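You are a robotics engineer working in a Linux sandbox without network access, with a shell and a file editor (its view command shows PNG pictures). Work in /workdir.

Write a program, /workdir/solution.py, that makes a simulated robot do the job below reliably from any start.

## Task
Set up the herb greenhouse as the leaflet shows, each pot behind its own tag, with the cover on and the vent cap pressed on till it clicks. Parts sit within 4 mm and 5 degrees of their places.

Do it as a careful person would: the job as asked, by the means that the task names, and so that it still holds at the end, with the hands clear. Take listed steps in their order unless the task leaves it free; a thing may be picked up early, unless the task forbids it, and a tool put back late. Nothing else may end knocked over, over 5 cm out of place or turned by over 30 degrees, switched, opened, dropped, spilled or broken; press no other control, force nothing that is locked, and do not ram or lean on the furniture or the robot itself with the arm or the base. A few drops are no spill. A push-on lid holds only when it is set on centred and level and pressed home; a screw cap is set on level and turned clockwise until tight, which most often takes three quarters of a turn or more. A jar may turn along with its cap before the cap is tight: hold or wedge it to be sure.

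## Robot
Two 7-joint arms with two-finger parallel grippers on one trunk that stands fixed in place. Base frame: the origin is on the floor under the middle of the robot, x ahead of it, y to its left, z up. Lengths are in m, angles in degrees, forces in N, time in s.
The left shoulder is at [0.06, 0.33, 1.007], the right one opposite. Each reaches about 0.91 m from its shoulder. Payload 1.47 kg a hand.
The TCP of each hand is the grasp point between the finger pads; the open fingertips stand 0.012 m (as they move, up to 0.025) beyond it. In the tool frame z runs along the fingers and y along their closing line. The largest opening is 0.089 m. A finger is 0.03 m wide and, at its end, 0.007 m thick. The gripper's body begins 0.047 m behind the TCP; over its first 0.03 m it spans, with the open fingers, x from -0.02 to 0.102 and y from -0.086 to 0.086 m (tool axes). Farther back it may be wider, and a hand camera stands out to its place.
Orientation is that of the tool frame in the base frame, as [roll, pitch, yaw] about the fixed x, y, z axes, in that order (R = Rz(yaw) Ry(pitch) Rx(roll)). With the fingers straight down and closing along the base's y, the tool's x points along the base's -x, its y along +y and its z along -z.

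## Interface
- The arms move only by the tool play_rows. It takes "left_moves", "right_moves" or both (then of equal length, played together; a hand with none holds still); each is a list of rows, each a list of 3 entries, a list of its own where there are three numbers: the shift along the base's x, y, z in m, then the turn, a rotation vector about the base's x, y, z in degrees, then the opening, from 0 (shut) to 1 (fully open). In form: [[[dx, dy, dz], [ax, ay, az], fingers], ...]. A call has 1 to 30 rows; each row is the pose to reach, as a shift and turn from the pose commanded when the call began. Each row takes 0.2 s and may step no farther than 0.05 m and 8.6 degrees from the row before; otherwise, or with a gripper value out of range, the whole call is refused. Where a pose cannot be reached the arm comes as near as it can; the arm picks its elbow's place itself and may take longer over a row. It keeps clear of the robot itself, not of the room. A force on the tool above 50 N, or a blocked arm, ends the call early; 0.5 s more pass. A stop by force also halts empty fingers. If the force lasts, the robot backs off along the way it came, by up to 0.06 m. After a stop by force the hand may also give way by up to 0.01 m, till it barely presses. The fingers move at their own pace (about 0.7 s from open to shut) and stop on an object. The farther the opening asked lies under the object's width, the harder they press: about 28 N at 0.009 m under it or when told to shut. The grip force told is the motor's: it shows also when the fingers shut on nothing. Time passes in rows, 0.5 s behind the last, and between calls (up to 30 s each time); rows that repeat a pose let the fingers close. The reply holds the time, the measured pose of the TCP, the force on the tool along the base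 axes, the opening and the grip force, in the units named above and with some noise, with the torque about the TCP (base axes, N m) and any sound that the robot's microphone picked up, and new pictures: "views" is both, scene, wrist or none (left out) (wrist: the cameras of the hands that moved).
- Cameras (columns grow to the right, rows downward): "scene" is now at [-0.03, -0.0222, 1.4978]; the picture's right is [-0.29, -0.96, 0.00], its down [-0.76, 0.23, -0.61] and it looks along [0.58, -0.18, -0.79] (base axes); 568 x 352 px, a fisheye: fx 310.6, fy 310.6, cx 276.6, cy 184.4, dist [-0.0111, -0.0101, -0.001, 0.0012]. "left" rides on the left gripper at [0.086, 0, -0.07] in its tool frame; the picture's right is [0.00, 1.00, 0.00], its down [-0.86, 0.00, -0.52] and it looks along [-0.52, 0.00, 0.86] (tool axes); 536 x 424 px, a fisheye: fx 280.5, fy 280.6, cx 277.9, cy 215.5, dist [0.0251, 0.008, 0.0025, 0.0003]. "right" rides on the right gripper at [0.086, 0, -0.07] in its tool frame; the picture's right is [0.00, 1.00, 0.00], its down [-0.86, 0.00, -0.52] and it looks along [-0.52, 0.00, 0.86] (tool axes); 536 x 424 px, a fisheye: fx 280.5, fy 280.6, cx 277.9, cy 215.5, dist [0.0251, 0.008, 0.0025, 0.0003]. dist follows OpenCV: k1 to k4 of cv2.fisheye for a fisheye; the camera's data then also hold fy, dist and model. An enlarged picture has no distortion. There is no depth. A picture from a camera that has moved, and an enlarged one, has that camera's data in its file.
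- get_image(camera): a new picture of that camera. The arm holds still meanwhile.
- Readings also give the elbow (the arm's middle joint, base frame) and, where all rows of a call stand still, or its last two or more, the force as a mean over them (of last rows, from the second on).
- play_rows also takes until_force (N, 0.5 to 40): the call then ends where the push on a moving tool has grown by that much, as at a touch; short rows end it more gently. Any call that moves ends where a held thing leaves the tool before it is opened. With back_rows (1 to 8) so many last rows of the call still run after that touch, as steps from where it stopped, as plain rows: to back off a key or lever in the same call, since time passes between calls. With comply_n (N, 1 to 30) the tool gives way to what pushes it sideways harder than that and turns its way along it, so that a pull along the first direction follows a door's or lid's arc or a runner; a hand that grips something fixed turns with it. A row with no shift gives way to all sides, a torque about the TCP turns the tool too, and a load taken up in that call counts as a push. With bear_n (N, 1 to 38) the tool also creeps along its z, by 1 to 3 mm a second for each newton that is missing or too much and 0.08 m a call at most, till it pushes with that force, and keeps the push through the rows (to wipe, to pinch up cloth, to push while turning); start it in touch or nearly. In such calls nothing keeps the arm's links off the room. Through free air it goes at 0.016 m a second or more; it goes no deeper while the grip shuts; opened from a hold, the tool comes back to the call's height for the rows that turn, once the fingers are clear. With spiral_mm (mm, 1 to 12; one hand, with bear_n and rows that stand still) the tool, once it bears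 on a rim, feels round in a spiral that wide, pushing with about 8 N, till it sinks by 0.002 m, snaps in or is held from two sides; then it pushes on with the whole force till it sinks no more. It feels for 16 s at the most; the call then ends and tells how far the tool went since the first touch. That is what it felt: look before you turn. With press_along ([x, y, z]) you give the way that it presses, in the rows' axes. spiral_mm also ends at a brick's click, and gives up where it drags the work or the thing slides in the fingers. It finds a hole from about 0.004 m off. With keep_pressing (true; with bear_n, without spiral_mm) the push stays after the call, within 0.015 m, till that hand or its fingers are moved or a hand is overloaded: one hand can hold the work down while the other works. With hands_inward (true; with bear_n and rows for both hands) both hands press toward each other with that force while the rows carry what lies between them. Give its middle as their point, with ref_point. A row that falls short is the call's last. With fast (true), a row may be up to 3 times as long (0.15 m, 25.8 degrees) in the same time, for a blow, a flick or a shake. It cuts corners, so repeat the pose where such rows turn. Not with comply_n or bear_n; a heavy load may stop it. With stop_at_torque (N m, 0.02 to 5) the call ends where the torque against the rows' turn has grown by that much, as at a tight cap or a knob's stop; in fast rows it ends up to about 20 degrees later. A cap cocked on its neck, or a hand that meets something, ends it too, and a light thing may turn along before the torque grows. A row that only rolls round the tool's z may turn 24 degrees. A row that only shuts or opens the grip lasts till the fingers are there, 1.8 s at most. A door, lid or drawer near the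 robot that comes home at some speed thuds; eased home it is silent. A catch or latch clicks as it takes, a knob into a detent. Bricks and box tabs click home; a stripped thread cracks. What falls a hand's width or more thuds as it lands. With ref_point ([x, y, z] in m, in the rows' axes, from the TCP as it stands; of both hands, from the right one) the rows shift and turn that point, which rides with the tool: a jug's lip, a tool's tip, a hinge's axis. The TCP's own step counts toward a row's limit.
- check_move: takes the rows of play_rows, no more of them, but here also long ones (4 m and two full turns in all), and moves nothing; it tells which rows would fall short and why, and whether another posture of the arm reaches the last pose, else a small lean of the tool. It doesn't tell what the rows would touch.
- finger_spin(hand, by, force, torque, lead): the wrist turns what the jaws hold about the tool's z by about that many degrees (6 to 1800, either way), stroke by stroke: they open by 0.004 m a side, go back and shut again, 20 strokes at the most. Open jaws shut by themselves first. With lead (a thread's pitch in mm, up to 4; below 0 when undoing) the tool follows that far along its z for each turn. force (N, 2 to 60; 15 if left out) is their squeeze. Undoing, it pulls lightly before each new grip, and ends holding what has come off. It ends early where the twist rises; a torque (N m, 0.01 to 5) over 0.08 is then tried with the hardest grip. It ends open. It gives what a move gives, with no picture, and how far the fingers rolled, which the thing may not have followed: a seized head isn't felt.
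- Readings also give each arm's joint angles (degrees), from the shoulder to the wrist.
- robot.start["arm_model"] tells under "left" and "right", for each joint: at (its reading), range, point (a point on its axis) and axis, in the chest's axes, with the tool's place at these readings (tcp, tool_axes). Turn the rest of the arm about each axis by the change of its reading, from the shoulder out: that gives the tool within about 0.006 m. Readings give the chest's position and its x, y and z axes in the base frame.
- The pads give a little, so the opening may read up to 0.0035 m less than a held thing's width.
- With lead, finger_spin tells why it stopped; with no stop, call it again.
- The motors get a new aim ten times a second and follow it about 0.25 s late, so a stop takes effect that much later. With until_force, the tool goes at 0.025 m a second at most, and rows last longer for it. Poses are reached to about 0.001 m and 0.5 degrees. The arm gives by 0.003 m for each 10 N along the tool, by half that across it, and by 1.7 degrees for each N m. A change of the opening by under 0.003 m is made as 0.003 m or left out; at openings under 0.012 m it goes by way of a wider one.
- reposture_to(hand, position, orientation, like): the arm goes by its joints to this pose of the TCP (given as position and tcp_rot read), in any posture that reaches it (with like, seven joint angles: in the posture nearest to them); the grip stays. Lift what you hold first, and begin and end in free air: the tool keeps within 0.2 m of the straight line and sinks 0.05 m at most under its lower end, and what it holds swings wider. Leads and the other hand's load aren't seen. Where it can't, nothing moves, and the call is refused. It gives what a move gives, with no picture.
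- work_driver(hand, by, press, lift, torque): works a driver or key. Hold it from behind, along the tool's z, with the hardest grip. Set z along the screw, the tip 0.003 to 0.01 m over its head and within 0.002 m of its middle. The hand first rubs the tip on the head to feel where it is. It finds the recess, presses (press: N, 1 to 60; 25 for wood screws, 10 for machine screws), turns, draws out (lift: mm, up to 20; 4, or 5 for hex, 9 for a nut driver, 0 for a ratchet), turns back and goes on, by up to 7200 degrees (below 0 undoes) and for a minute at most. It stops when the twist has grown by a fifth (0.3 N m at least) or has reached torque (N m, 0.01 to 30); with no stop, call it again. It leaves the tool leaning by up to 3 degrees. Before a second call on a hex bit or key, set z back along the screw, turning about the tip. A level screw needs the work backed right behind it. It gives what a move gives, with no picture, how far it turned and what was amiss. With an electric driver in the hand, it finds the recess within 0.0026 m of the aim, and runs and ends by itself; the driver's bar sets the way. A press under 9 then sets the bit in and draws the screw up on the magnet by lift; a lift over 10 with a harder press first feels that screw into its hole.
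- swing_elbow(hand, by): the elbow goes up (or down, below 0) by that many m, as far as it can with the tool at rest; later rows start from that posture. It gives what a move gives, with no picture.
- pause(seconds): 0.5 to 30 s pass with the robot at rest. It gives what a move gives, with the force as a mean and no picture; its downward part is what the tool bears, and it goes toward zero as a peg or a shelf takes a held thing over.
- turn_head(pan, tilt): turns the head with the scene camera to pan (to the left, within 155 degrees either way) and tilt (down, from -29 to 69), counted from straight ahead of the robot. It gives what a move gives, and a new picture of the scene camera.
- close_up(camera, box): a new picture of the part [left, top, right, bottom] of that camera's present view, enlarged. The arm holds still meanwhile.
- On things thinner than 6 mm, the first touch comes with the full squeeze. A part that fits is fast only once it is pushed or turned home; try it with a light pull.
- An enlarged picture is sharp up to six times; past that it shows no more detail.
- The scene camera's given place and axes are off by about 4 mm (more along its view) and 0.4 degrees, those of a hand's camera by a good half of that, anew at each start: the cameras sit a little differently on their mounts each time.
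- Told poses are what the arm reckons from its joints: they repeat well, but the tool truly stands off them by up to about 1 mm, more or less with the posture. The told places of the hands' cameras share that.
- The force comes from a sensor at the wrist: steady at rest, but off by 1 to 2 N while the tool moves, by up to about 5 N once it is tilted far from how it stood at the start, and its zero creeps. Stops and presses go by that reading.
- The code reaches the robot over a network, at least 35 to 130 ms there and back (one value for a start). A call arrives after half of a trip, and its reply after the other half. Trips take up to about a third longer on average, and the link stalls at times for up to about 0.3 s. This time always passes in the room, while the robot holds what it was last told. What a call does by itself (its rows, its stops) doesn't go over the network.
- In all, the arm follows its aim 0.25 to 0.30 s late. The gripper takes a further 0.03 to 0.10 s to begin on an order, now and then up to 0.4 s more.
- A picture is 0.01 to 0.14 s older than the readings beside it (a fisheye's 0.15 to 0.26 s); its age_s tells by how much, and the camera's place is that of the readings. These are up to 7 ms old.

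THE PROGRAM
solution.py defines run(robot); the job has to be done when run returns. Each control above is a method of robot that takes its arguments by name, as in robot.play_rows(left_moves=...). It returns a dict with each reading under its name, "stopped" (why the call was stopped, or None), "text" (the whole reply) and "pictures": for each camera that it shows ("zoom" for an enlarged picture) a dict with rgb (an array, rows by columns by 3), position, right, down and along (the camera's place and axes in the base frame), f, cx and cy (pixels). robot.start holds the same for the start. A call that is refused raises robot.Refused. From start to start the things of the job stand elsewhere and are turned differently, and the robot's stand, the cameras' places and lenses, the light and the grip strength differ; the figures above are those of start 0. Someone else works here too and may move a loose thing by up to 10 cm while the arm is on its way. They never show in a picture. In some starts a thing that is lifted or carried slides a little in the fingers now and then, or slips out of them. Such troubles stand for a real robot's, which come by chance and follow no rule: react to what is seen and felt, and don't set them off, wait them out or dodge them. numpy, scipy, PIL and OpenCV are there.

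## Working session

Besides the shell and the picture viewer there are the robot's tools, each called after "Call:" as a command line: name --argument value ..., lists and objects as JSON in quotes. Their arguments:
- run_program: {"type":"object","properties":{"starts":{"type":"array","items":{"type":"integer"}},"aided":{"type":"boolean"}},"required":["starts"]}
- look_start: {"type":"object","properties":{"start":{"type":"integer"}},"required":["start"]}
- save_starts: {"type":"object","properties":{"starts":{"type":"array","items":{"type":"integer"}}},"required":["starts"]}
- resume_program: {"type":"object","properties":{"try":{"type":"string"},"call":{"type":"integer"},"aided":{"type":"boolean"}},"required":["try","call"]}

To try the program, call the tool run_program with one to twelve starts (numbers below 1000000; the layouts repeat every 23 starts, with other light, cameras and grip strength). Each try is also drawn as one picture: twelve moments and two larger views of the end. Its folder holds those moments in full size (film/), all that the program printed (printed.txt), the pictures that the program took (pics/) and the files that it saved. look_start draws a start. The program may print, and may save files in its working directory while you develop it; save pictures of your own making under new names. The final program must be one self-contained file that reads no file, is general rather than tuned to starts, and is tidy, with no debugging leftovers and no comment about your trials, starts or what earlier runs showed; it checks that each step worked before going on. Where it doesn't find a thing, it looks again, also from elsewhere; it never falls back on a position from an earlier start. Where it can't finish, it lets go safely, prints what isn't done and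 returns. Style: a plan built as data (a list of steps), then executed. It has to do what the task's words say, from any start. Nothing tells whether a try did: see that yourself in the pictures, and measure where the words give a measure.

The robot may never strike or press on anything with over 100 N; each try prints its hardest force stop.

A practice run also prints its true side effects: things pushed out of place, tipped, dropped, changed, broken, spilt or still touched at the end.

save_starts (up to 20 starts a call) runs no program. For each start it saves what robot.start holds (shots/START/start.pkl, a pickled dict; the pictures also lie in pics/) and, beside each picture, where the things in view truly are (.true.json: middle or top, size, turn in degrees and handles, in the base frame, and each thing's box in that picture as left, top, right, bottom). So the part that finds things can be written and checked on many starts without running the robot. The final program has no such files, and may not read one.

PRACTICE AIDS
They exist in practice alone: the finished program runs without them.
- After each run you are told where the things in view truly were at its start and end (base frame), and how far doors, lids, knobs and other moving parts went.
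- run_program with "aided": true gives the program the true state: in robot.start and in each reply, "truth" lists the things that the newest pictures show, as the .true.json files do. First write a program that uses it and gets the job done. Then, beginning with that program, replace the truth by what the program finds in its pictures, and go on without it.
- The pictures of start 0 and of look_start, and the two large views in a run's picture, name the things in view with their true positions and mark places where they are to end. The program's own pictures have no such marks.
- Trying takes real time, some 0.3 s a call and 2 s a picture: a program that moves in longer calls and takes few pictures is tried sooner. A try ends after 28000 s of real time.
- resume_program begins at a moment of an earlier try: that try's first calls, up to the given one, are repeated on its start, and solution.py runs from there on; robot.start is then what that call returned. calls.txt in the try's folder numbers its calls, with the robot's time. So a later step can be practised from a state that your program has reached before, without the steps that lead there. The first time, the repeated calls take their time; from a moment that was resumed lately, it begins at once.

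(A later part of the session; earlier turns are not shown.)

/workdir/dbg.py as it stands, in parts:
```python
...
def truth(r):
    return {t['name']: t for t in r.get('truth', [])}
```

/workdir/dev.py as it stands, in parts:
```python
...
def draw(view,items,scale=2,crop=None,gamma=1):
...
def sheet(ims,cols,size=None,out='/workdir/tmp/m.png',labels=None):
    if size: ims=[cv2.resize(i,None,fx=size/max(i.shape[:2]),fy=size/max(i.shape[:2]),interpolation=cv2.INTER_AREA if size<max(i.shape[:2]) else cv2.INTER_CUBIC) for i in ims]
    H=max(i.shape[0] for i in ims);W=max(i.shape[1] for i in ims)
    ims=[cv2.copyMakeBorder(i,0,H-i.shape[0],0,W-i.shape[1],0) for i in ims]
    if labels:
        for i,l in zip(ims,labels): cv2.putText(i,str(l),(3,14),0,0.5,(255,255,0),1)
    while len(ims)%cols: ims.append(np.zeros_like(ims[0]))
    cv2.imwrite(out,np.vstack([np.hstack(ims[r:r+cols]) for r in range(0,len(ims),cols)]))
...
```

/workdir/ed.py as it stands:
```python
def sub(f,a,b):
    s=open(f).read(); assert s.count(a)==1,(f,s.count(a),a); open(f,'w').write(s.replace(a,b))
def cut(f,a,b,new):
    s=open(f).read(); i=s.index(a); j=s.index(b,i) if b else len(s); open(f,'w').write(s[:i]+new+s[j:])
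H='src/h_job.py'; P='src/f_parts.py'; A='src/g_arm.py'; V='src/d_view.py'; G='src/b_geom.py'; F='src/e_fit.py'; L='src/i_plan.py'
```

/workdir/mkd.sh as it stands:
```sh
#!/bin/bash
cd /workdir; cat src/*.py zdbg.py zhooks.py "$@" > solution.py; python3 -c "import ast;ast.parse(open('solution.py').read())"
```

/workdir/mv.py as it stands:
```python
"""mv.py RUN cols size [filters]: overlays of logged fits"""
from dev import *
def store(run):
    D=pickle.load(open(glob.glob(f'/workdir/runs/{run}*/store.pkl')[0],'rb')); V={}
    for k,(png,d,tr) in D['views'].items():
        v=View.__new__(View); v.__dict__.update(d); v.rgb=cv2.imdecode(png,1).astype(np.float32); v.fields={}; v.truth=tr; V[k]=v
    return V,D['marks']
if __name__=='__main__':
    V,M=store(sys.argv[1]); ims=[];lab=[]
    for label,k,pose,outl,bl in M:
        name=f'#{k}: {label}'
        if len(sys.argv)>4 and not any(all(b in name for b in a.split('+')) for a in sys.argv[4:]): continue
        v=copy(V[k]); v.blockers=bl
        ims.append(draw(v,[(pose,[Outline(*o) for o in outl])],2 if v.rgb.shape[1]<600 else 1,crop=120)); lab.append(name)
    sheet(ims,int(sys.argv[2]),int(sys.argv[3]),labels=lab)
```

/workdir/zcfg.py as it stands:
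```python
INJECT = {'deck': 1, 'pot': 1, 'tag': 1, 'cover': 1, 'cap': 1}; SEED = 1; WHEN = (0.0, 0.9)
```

```bash
cd /workdir && awk '/=== PUT chives pot/{f=1} /=== PUT basil tag/{f=0} f' runs/024_start6/log.txt | grep -v '\] *\. .*\]  $' | grep -v 'seat deck\|trough trough\|check sup' | cut -c1-175
```

```text
[ 98 194.3] === PUT chives pot
[100 197.3]  search chives pot 1.00 rest 0 [765.  240.9 750.7] y0.0 t0.0 | err [0.  0.9 0.7] yaw 0.0 true tilt 0
[100 197.3]  TAKE chives pot 0.05 l [15. 25.  0.] -> [711.7  -3.2 752.4] y-0.6 t0.0
[105 207.2]  take chives pot sup 0.93 seen 1.00 moved [-0.1 -0.5 -0.1  0.   0.   0. ] | err [-0.1  0.4  0.6] yaw 0.0 true tilt 0
[105 207.2]  INJECT DROP chives pot 2 17
[106 209.4]  TROUBLE in put (injected) chives pot dropped
[106 209.4] === RECOVER
[107 211.0] === PUT chives pot
[109 213.8]  search trough 1.00 rest 0 [697.3  -4.1 741.2] y-0.5 t0.0 | err [1.3 0.9 1.2] yaw 0.5 true tilt 0
[111 216.6]  search chives pot 0.93 rest 3 [729.  217.3 763.3] y-176.9 t78.4 | err [-2.1  2.6 -4.8] yaw 0.0 true tilt 77
[115 222.7]   search chives pot 0.97 rest 3 [731.4 215.6 768.9] y109.3 t79.4 | err [0.2 0.9 0. ] yaw 0.0 true tilt 77
[115 222.7]   search chives pot 1.00 rest 3 [731.6 214.9 769.5] y-137.2 t80.4 | err [0.3 0.8 0. ] yaw 0.0 true tilt 77
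[115 222.7]  closer chives pot 0.87 rest 3 [731.3 215.2 769.2] y95.9 t79.3 | err [0.2 0.8 0.4] yaw 0.0 true tilt 77
[115 222.7]  TAKE chives pot 0.45 l [  1.3  25.  -31.5] -> [580.9 -74.1 741.2] y-60.0 t0.0
[120 236.1]  take chives pot sup 0.71 seen 0.65 moved [-0.3 -0.2 -0.3  1.3  0.6 -0.4] | err [-0.   0.6  0.7] yaw 0.0 true tilt 77
[120 236.1]  SET DOWN [580.9 -74.1 741.2] y-60.0 t0.0
[123 247.0]   . l play 17 [568.5 -78.4 797.6] w 0.0525 g 25.8 F [ 0.4 -0.2  1.2] [ 44  42   8  98 -80  51 -54] stopped in row 12 (left hand): the force on the tool changed by 
[123 247.0]   let go chives pot over seat [-130.   -70.5  -11.8]
[129 262.5]  search chives pot 1.00 rest 0 [582.4 -73.4 741.2] y0.0 t0.0 | err [0.4 0.6 1.2] yaw 0.0 true tilt 0
[133 268.1]   search chives pot 0.99 rest 0 [582.  -73.8 741.2] y0.0 t0.0 | err [-0.   0.2  1.2] yaw 0.0 true tilt 0
[133 268.1]   search chives pot 1.00 rest 0 [582.  -73.8 741.2] y0.0 t0.0 | err [0.  0.2 1.2] yaw 0.0 true tilt 0
[133 268.1]  closer chives pot 1.00 rest 0 [582.  -73.7 740.9] y0.0 t0.0 | err [-0.   0.3  0.9] yaw 0.0 true tilt 0
[133 268.1]  TAKE chives pot 0.05 l [ 0. 25.  0.] -> [711.8  -4.1 752.9] y-0.5 t0.0
[138 279.2]  take chives pot sup 0.66 seen 1.00 moved [-0.1 -0.6 -0.   0.   0.   0. ] | err [-0.1 -0.3  0.8] yaw 0.0 true tilt 0
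[140 282.0]  load(1) chives pot sup 0.99 seen 0.80 moved [-0.5  0.1 -1.   0.2  0.3 -0.1] | err [-0.1  0.7  0.1] yaw 0.0 true tilt 0
[143 286.1]  load(1) chives pot sup 0.93 seen 0.83 moved [ 0.6 -0.2  0.9 -0.  -0.6  0.8] | err [0.1 0.2 0.5] yaw 0.0 true tilt 1
[144 291.4]  let go chives pot over seat [-0.5  0.5  4.7]
[147 294.4] seated chives pot sup 0.96 seen 1.00 moved [-0.5  0.6  1.7  0.2 -0.2  0.3] | err [-0.3  0.2  0.5] yaw 0.0 true tilt 0
[147 294.4] === PUT sage pot
[149 297.7]  search sage pot 0.96 rest 0 [601.4 230.1 751.2] y0.0 t0.0 | err [0.4 1.1 1.2] yaw 0.0 true tilt 0
[149 297.7]  TAKE sage pot 0.42 l [-60.  25.   0.] -> [710.6 -81.3 752.9] y14.5 t0.0
[154 308.1]  take sage pot sup 0.97 seen 1.00 moved [-0.2  0.1 -0.7  0.   0.   0. ] | err [0.2 1.2 0.5] yaw 0.0 true tilt 0
[154 308.1]  INJECT DROP sage pot 5 17
[155 310.5]  TROUBLE in put (injected) sage pot dropped
[155 310.5] === RECOVER
[156 312.1] === PUT sage pot
[158 314.5]  search trough 1.00 rest 0 [697.2  -3.9 741.2] y-0.6 t0.0 | err [1.2 1.1 1.2] yaw 0.4 true tilt 0
[160 317.0]  search sage pot 0.76 rest 3 [613.  -16.  763.2] y-79.8 t76.5 | err [3.4 3.5 6.4] yaw 0.0 true tilt 77
[164 323.2]   search sage pot 0.83 rest 3 [612.8 -17.3 761.3] y-84.1 t79.4 | err [1.4 2.1 2.5] yaw 0.0 true tilt 77
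[164 323.2]   search sage pot 0.93 rest 3 [612.4 -20.6 762.9] y-117.9 t77.0 | err [ 1.1 -0.9  5.7] yaw 0.0 true tilt 77
[164 323.2]  closer sage pot 0.65 rest 3 [611.9 -18.1 760. ] y-127.7 t77.8 | err [1.1 1.4 2.3] yaw 0.0 true tilt 77
[164 323.2]  TAKE sage pot 5.58 l [-90.7 -25.   37.7] -> [765.  240.9 751.2] y-105.0 t0.0
[167 336.8]   . l play 14 [593.7 -71.1 796.9] w 0.0739 g 0.5 F [-0.2 -0.4  1.2] [ 47  50   4  78 -56  62   0] stopped in row 10 (left hand): the force on the tool changed by a
[167 336.8]   TROUBLE in take the fingers met something over the sage pot
[167 336.8]  take sage pot sup 0.48 seen 0.59 moved [-1.6 -2.4 -0.7 -1.6  1.3  0.5] | err [ 0.  -0.8  2.7] yaw 0.0 true tilt 77
[167 336.8]  TROUBLE in put the fingers met something over the sage pot
[167 336.8] === RECOVER
[168 338.4] === PUT sage pot
[170 342.2]  search trough 1.00 rest 0 [697.3  -4.1 741.2] y-0.6 t0.0 | err [1.3 0.9 1.2] yaw 0.4 true tilt 0
[172 344.6]  search sage pot 0.96 rest 3 [613.4 -18.3 761.8] y-127.5 t77.7 | err [2.1 1.3 4. ] yaw 0.0 true tilt 77
[176 350.1]   search sage pot 0.85 rest 3 [613.  -17.6 761.3] y-74.3 t79.5 | err [1.6 1.8 2.5] yaw 0.0 true tilt 77
[176 350.1]   search sage pot 0.92 rest 3 [612.1 -20.6 763.3] y-121.1 t77.9 | err [ 0.7 -1.   5.5] yaw 0.0 true tilt 77
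[176 350.1]  closer sage pot 0.64 rest 3 [612.2 -18.  760. ] y-39.7 t78.9 | err [0.8 1.4 1.5] yaw 0.0 true tilt 77
[176 350.1]  TROUBLE in put no hand can get at the sage pot
[176 350.1] === RECOVER
[177 357.7] === PUT sage pot
[179 360.3]  search trough 1.00 rest 0 [697.2  -4.1 740.9] y-0.6 t0.0 | err [1.2 0.9 0.9] yaw 0.4 true tilt 0
[181 362.7]  search sage pot 0.91 rest 3 [613.  -18.4 762.1] y-118.6 t77.9 | err [2.2 1.1 4.3] yaw 0.0 true tilt 77
[185 368.1]   search sage pot 0.88 rest 3 [612.8 -17.6 761.3] y-101.9 t78.8 | err [1.5 1.8 2.9] yaw 0.0 true tilt 77
[185 368.1]   search sage pot 0.91 rest 3 [612.4 -20.7 763.5] y-114.6 t77.9 | err [ 1.  -1.1  5.6] yaw 0.0 true tilt 77
[185 368.1]  closer sage pot 0.64 rest 3 [612.1 -17.8 760.4] y-142.6 t78.6 | err [1.1 1.6 2.1] yaw 0.0 true tilt 77
[185 368.1]  TROUBLE in put no hand can get at the sage pot
[185 368.1] === RECOVER
[186 376.5] === PUT sage pot
[188 379.1]  search trough 1.00 rest 0 [697.4  -4.  741.3] y-0.6 t0.0 | err [1.4 1.  1.3] yaw 0.4 true tilt 0
[190 381.5]  search sage pot 0.94 rest 3 [612.8 -18.3 762.2] y-96.6 t77.7 | err [1.9 1.2 4.5] yaw 0.0 true tilt 77
[194 387.1]   search sage pot 0.84 rest 3 [612.7 -17.7 761.1] y-63.0 t79.4 | err [1.4 1.7 2.3] yaw 0.0 true tilt 77
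[194 387.1]   search sage pot 0.93 rest 3 [612.3 -20.4 763.1] y-90.0 t77.5 | err [ 1.  -0.8  5.5] yaw 0.0 true tilt 77
[194 387.1]  closer sage pot 0.67 rest 3 [612.1 -18.2 760.4] y-65.5 t78.2 | err [1.  1.3 2.4] yaw 0.0 true tilt 77
[194 387.1]  TAKE sage pot 5.65 l [-91.6 -25.   37.3] -> [765.  240.9 751.3] y-90.0 t0.0
[197 400.6]   . l play 15 [593.6 -71.  797. ] w 0.0739 g 0.2 F [ 0.4 -0.2  1.5] [ 47  50   3  79 -56  61  -1] stopped in row 11 (left hand): the force on the tool changed by a
[197 400.6]   TROUBLE in take the fingers met something over the sage pot
[197 400.6]  take sage pot sup 0.52 seen 0.58 moved [-2.  -1.4 -1.9 -1.5  2.1  1.5] | err [ 0.3 -0.1  1.7] yaw 0.0 true tilt 77
[197 400.6]  TROUBLE in put the fingers met something over the sage pot
[197 400.6] === RECOVER
```

```bash
cd /workdir
python3 - <<'E'
from mv import *
V,M=store('024_start6'); last=None
for k in sorted(V):
    t=V[k].truth.get('chives pot')
    if t and k>140 and (last is None or norm(np.subtract(t['centre'],last))>0.0025): print(k,t['centre'],t['tilt']); last=t['centre']
ims=[draw(V[164],[],1),draw(V[162],[],1)]
ks=[k for l,k,*_ in M if l=='closer chives tag'][:2]; print(ks); ims+=[draw(V[k],[],1) for k in ks]
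V,M=store('024_start8')
ims+=[draw(V[k],[],1) for k in (413,415,417,419)]
sheet(ims,4,400)
E
```

```text
143 [0.712, -0.004, 0.842] 1
147 [0.711, -0.003, 0.793] 0
434 [0.722, -0.011, 0.815] 41
455 [0.719, -0.014, 0.815] 42
460 [0.717, -0.016, 0.815] 43
[248, 250]
```

View /workdir/tmp/m.png

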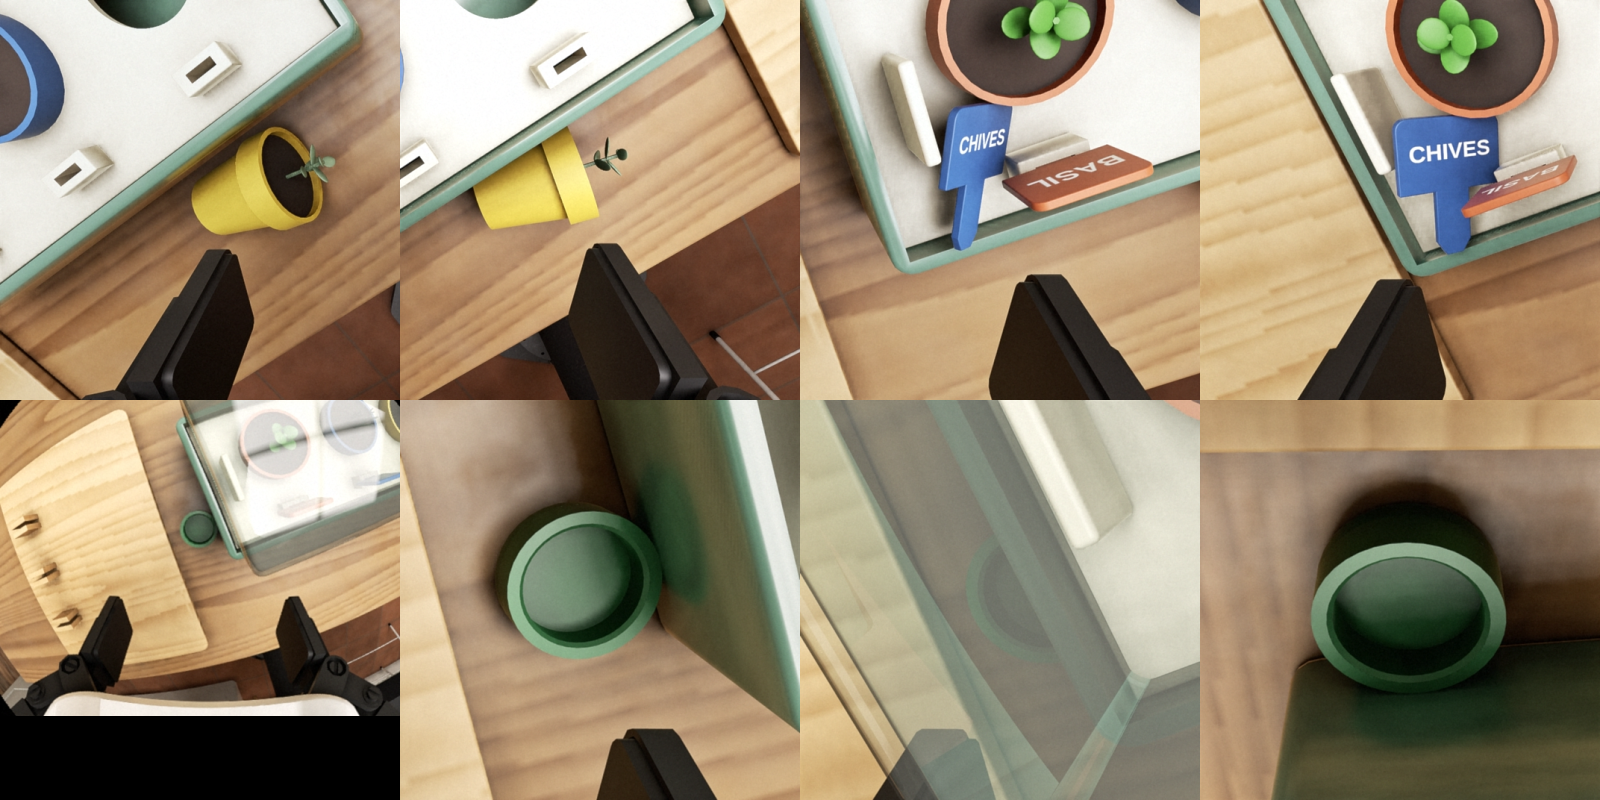

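```bash
cd /workdir && awk -F'[][ ]+' '$2>=408 && $2<=436' runs/024_start6/log.txt | cut -c1-165; awk '/=== PUT cover/{f=1} /=== PUT cap/{f=0} f' runs/024_start8/log.txt | grep -v '\] *\. .*\]  $' | grep -v 'trough trough\|check sup' | cut -c1-165
```

```text
[408 775.8]  . l play 9 [703.7 -43.7 881.5] w 0.089 g 0.1 F [0.  0.5 0.7] [ 18  44  16  77 -16  36   6]  
[409 775.8]  TROUBLE in check_seated the sage pot does not sit in its place
[409 775.8] seated sage pot sup 0.50 seen 1.00 moved [ -1.4   0.6 -11.8   0.1   0.   -0.1] | err [105.6 -26.4  14.6] yaw 0.0 true tilt 78
[409 775.8] seated sage pot sup 0.09 seen 1.00 moved [-0.  -1.2 -1.2  1.6 -0.3 -0.1] | err [106.7 -29.3  25.3] yaw 0.0 true tilt 78
[409 775.8] === PUT sage pot
[410 778.0]  . l play 7 [694.5  -3.8 941.1] w 0.089 g 0.1 F [-0.6  0.6  0.1] [ 16  37  16  77 -13  47   7]  
[411 778.0]  search trough 1.00 rest 0 [697.3  -4.3 741. ] y-0.6 t0.0 | err [1.3 0.7 1. ] yaw 0.4 true tilt 0
[412 780.4]  . l play 8 [602.5 -53.1 886.2] w 0.089 g 0.1 F [-0.3  0.5  0.3] [ 18  33  20  91 -16  43  10]  
[413 780.4]  search sage pot 0.97 rest 3 [612.3 -16.3 761.2] y-122.9 t78.0 | err [1.7 1.1 4.3] yaw 0.0 true tilt 78
[414 783.5]   . l play 7 [641.    5.2 879.1] w 0.089 g 0.1 F [-0.8  0.5  0.4] [ 12  34  20  91 -14  42   2]  
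[416 786.0]   . l play 9 [ 560.8 -109.2  878.7] w 0.089 g 0.1 F [-0.4  0.6  0.4] [ 26  34  19  91 -18  43  17]  
[417 786.0]   search sage pot 0.86 rest 3 [612.2 -15.3 761.2] y-64.7 t79.7 | err [1.5 1.9 3.1] yaw 0.0 true tilt 78
[417 786.0]   search sage pot 0.93 rest 3 [611.2 -18.1 762.2] y-112.2 t78.1 | err [ 0.6 -0.7  5.2] yaw 0.0 true tilt 78
[417 786.0]  closer sage pot 0.67 rest 3 [611.1 -16.  759.6] y-107.1 t78.4 | err [0.7 1.4 2.4] yaw 0.0 true tilt 78
[417 786.0]  TROUBLE in put no hand can get at the sage pot
[417 786.0] === RECOVER
[418 791.6]  . l play 5 [ 560.7 -109.3  909.4] w 0.089 g 0.0 F [-0.2  0.4  0.1] [ 26  32  20  89 -17  46  16]  
[418 791.6] === PUT cover
[419 796.8]  . l play 22 [ 450.1  528.1 1050.2] w 0.089 g 0.1 F [-0.2  0.7  0.2] [-12 -16 -15 122   0  65 -27]  
[420 797.9]  . l repo 0 [ 449.9  528.1 1050. ] w 0.089 g 0.0 F [0.  0.8 0.4] [-29 -15   0 122   5  65 -31]  
[421 802.5]  . r play 20 [692.8  -6.3 939.5] w 0.089 g 0.1 F [-0.8 -0.4 -0.3] [ 11  37  22  79 -18  47  10]  
[422 802.5]  calibrate 0.92 [ 0.7 -0.6 -1.7 -0.1  0.   0.1]
[423 802.5]  search trough 1.00 rest 0 [695.9  -3.9 740. ] y-0.8 t0.0 | err [-0.1  1.1  0. ] yaw 0.2 true tilt 0
[424 806.2]  . r play 14 [ 686.  -355.5  958.1] w 0.089 g 0.0 F [-0.9 -0.4 -0.4] [-15  20  15  97  -7  48   4]  
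[425 806.2]  search cover 0.97 rest 0 [ 673.  -367.2  750. ] y-88.0 t0.0 | err [-1.  -0.2  0.5] yaw -0.0 true tilt 0
[425 806.2]  TAKE cover 0.10 r [-43.  25.   0.] -> [695.9  -3.9 793.7] y-0.8 t0.0
[426 809.5]   . r play 11 [ 670.6 -365.4  908.6] w 0.0499 g 0.0 F [-1.4 -0.6 -0.1] [  1  19   0 108 -29  37  65]  
[428 813.1]   . r play 14 [ 671.  -365.2  859.1] w 0.0499 g 0.0 F [-1.  -0.8 -0.3] [  2  24  -2 110 -32  31  69]  
[429 814.3]   . r play 2 [ 671.  -365.   859.2] w 0.0282 g 27.8 F [-1.2 -0.6  0.2] [  2  24  -2 110 -32  31  69]  
[430 815.9]   . r play 5 [ 671.2 -365.8  888.5] w 0.0282 g 27.8 F [-0.7 -0.5 -1.2] [  1  21  -1 109 -30  35  66]  
[430 815.9]  take cover sup 0.93 seen 1.00 moved [ 0.4 -0.1  0.2  0.   0.  -0.1] | err [-0.6 -0.3  0.7] yaw -0.2 true tilt 0
[430 815.9]     check sup 1.00 seen 1.00
[430 815.9]  INJECT DROP cover 14 19
[431 820.7]  . r play 21 [694.1   3.5 973. ] w 0.0499 g 0.1 F [-1.2 -0.1  0.5] [ 19  36  18  74 -32  55  17]  
[431 820.7]  TROUBLE in put (injected) cover dropped
[431 820.7] === RECOVER
[432 822.4]  . r play 5 [ 693.7    3.5 1003.2] w 0.0499 g 0.1 F [-1.  -0.5  0.2] [ 20  36  18  70 -30  59  15]  
[432 822.4] === PUT cover
[433 824.8]  . r play 9 [692.6  -6.2 939.1] w 0.089 g 0.0 F [-1.1 -0.3 -0.3] [ 10  37  23  79 -18  48   9]  
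[434 824.8]  search trough 0.82 rest 0 [696.   -3.  739.9] y-0.6 t0.0 | err [-0.   1.  -0.1] yaw -0.6 true tilt 0
[435 827.4]  . r play 9 [ 682.8  -19.2 1068.9] w 0.089 g 0.1 F [-0.7 -0.5 -0.2] [  8  27  25  76 -14  55   7]  
[436 827.4]  search cover 0.90 rest 4 [697.5 -42.7 804.1] y159.7 t2.7 | err [-0.3  1.  -0.4] yaw -0.3 true tilt 2
[294 574.5] === PUT cover
[298 585.2]  search trough 1.00 rest 0 [731.5 -15.2 738.8] y4.7 t0.0 | err [ 0.5 -1.2 -1.2] yaw -0.3 true tilt 0
[300 589.1]  search cover 0.84 rest 0 [ 669.8 -379.8  748.8] y-91.2 t0.0 | err [-1.2 -0.8 -0.7] yaw -0.2 true tilt 0
[300 589.1]  TAKE cover 0.11 r [-46.2  25.    0. ] -> [731.5 -15.2 792.5] y4.7 t0.0
[305 599.1]  take cover sup 0.90 seen 1.00 moved [ 0.6  0.8  0.4  0.   0.  -0.3] | err [-0.6  0.  -0.3] yaw -0.5 true tilt 0
[305 599.1]  INJECT DROP cover 1 20
[306 600.8]  TROUBLE in put (injected) cover dropped
[306 600.8] === RECOVER
[307 602.4] === PUT cover
[309 606.1]  search trough 1.00 rest 0 [731.5 -15.3 738.8] y4.7 t0.0 | err [ 0.5 -1.3 -1.2] yaw -0.3 true tilt 0
[311 609.6]  search cover 0.94 rest 0 [ 673.3 -366.6  748.8] y-88.7 t0.0 | err [ 0.3 -0.6 -0.7] yaw 0.3 true tilt 0
[315 617.0]   search cover 0.94 rest 1 [ 673.8 -364.5  749.8] y91.3 t1.4 | err [0.6 0.3 0.2] yaw 0.3 true tilt 0
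[315 617.0]   search cover 0.95 rest 1 [ 673.4 -369.1  749.9] y91.4 t1.3 | err [ 0.1 -2.   0.4] yaw 0.4 true tilt 0
[315 617.0]  closer cover 0.79 rest 0 [ 673.4 -366.6  749.1] y-88.9 t0.0 | err [ 0.4 -0.6 -0.4] yaw 0.1 true tilt 0
[315 617.0]  TAKE cover 0.11 r [-43.9  25.    0. ] -> [731.5 -15.3 792.5] y4.7 t0.0
[320 631.3]  take cover sup 0.96 seen 1.00 moved [-0.6 -0.2  0.1  0.   0.  -0.1] | err [-0.3 -0.8 -0.3] yaw -0.0 true tilt 0
[322 635.8]  load(1) cover sup 0.95 seen 0.89 moved [ 0.5  0.1 -0.5  0.1 -0.4  0.5] | err [-0.4 -1.2 -2. ] yaw 0.1 true tilt 0
[322 635.8]   search trough 0.76 rest 0 [736.9 -20.3 753.3] y4.9 t0.0 | err [ 5.9 -6.3 13.3] yaw -0.1 true tilt 0
[325 639.6]  load(1) cover sup 0.91 seen 0.89 moved [-0.2  0.  -0.3  0.   0.1  0.1] | err [-0.6 -1.3 -1.7] yaw 0.0 true tilt 0
[327 647.2]  let go cover over seat [ 0.4 -0.4 -5.6]
[332 652.9]  TROUBLE in check_seated the cover does not sit in its place
[332 652.9] seated cover sup 1.00 seen 1.00 moved [ 0.9 -0.4 -6.1  0.   0.   0.2] | err [-0.2 -1.7 -0.6] yaw 0.1 true tilt 0
[332 652.9] seated cover sup 1.00 seen 1.00 moved [ 1.1 -0.3 -5.9  0.   0.   0.1] | err [-0.  -1.6 -0.5] yaw -0.1 true tilt 0
[332 652.9] === RECOVER
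[333 654.7] === PUT cover
[335 657.0]  search trough 0.85 rest 0 [734.3 -37.2 780.8] y4.3 t0.0 | err [  3.3 -23.2  40.8] yaw -0.7 true tilt 0
[337 659.3]  search cover 0.84 rest 1 [748.  -18.6 790.7] y4.5 t6.6 | err [  4.5  -0.6 -11.1] yaw -0.5 true tilt 0
[341 667.0]   search cover 0.98 rest 3 [739.  -18.8 800.1] y4.7 t1.4 | err [ 0.5 -0.9 -1.4] yaw -0.3 true tilt 0
[341 667.0]   search cover 0.70 rest 3 [743.3 -36.6 800.9] y-174.9 t10.7 | err [ 2.3 -9.1 -1.5] yaw 0.1 true tilt 0
[341 667.0]  closer cover 0.83 rest 0 [738.2 -20.2 800.9] y4.5 t0.0 | err [ 0.2 -1.2 -0.6] yaw -0.5 true tilt 0
[341 667.0]  TAKE cover 0.00 r [19.5 25.   0. ] -> [734.3 -37.2 834.5] y4.3 t0.0
[346 680.4]  take cover sup 0.92 seen 1.00 moved [-0.6 -0.3  0.2  0.   0.   0.2] | err [-0.4 -1.5 -0.4] yaw -0.3 true tilt 0
[348 682.6]  load(13) cover sup 0.85 seen 0.90 moved [ 1.4  0.3 -4.4  0.2 -0.9  0.1] | err [ 0.6 -0.5 -1.4] yaw 0.3 true tilt 0
[348 682.6]   search trough 0.70 rest 0 [732.3 -17.3 743.6] y4.5 t0.0 | err [ 1.3 -3.3  3.6] yaw -0.5 true tilt 0
[351 687.0]  load(1) cover sup 0.90 seen 0.90 moved [-0.6 -0.   0.2 -0.   0.4  0.2] | err [ 0.7 -0.9 -1.5] yaw 0.3 true tilt 1
[353 693.7]  . r play 15 [730.6 -18.5 910.3] w 0.0276 g 27.9 F [-0.3  0.   0.2] [  9  43  24  76 -27  41  21] stopped in row 11 (right hand): the force on the tool c
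[356 697.4]  load(1) cover sup 0.91 seen 0.90 moved [ 0.3 -0.1 -0.1 -0.1 -0.2  0.1] | err [ 0.5 -1.2 -2.2] yaw 0.3 true tilt 1
[358 704.2]  . r play 15 [730.4 -17.7 909.9] w 0.0276 g 27.8 F [-0.5  0.7  1. ] [  9  43  23  76 -26  42  21] stopped in row 11 (right hand): the force on the tool c
[361 707.9]  load(1) cover sup 0.91 seen 0.90 moved [ 0.1  0.  -0.5  0.1 -0.2  0.1] | err [ 0.3 -1.4 -2.2] yaw 0.8 true tilt 0
[363 714.8]  . r play 15 [731.8 -18.3 909.8] w 0.0276 g 28.0 F [-0.1  0.3  0.4] [ 10  43  22  76 -25  42  20] stopped in row 11 (right hand): the force on the tool c
[363 714.8]  let go cover over seat [ 2.  -0.2  2.6]
[368 720.1]  TROUBLE in check_seated the cover does not sit in its place
[368 720.1] seated cover sup 1.00 seen 1.00 moved [ 1.7 -0.4  3.7  0.   0.   0.1] | err [-0.  -1.7 -0.5] yaw 0.6 true tilt 0
[368 720.1] seated cover sup 1.00 seen 1.00 moved [ 1.9 -0.6  3.7  0.   0.   0.1] | err [ 0.1 -1.9 -0.6] yaw 0.6 true tilt 0
[368 720.1] === RECOVER
[369 721.9] === PUT cover
[371 724.1]  search trough 0.99 rest 0 [731.6 -15.5 738.9] y4.8 t0.0 | err [ 0.6 -1.5 -1.1] yaw -0.2 true tilt 0
[373 726.5]  search cover 0.89 rest 6 [736.6 -17.9 804. ] y4.3 t1.3 | err [ 1.5 -1.7  2.5] yaw 0.3 true tilt 0
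[377 734.2]   search cover 0.97 rest 4 [735.1 -15.2 800.4] y4.4 t1.3 | err [ 0.8 -0.3 -1.1] yaw 0.4 true tilt 0
[377 734.2]   search cover 0.54 rest 2 [743.2   1.5 752.8] y-175.5 t14.4 | err [ -2.8  16.2 -50.2] yaw 0.5 true tilt 0
[377 734.2]  closer cover 0.46 rest 4 [738.1 -16.5 801.9] y4.2 t3.1 | err [ 1.5 -0.6  0.3] yaw 0.2 true tilt 0
[379 741.1]  search cover 0.58 rest 5 [718.1   8.4 812.8] y4.7 t12.0 | err [-5.8 24.5 10.3] yaw 0.7 true tilt 0
[383 749.6]   search cover 0.99 rest 4 [734.6 -14.8 801.6] y4.3 t1.2 | err [0.5 0.2 0.1] yaw 0.3 true tilt 0
[383 749.6]   search cover 0.55 rest 2 [744.5 -11.6 753.2] y-175.0 t15.0 | err [ -2.1   3.7 -50. ] yaw 1.0 true tilt 0
[383 749.6]  closer cover 0.81 rest 4 [734.8 -14.7 801.4] y4.2 t1.3 | err [ 0.6  0.3 -0.1] yaw 0.2 true tilt 0
[383 749.6]  TAKE cover 0.01 r [ 4.3 25.   1.2] -> [731.6 -15.5 792.6] y4.8 t0.0
[388 763.2]  take cover sup 0.90 seen 1.00 moved [-0.7 -2.8 -0.5 -1.2  0.1  0.2] | err [-0.  -1.5 -0.6] yaw 0.5 true tilt 0
[390 765.3]  load(1) cover sup 0.94 seen 0.87 moved [ 0.4 -0.2 -0.8 -0.1 -0.3 -0. ] | err [-0.3 -1.3 -1.9] yaw 0.4 true tilt 0
[393 768.9]  load(1) cover sup 0.92 seen 0.87 moved [ 0.1  0.  -0.   0.  -0.1 -0.1] | err [-0.2 -1.4 -1.7] yaw -0.2 true tilt 1
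[395 776.0]  . r play 15 [729.1 -16.1 901.5] w 0.028 g 27.9 F [0.1 0.5 0.7] [ 16  43  16  76 -28  41  38] stopped in row 12 (right hand): the force on the tool chang
[395 776.0]  let go cover over seat [ 0.3 -0.  -0.5]
[398 779.5] seated cover sup 1.00 seen 1.00 moved [-0.1 -0.3  0.4  0.   0.  -0.2] | err [-0.5 -1.8 -0.5] yaw -0.4 true tilt 0
```

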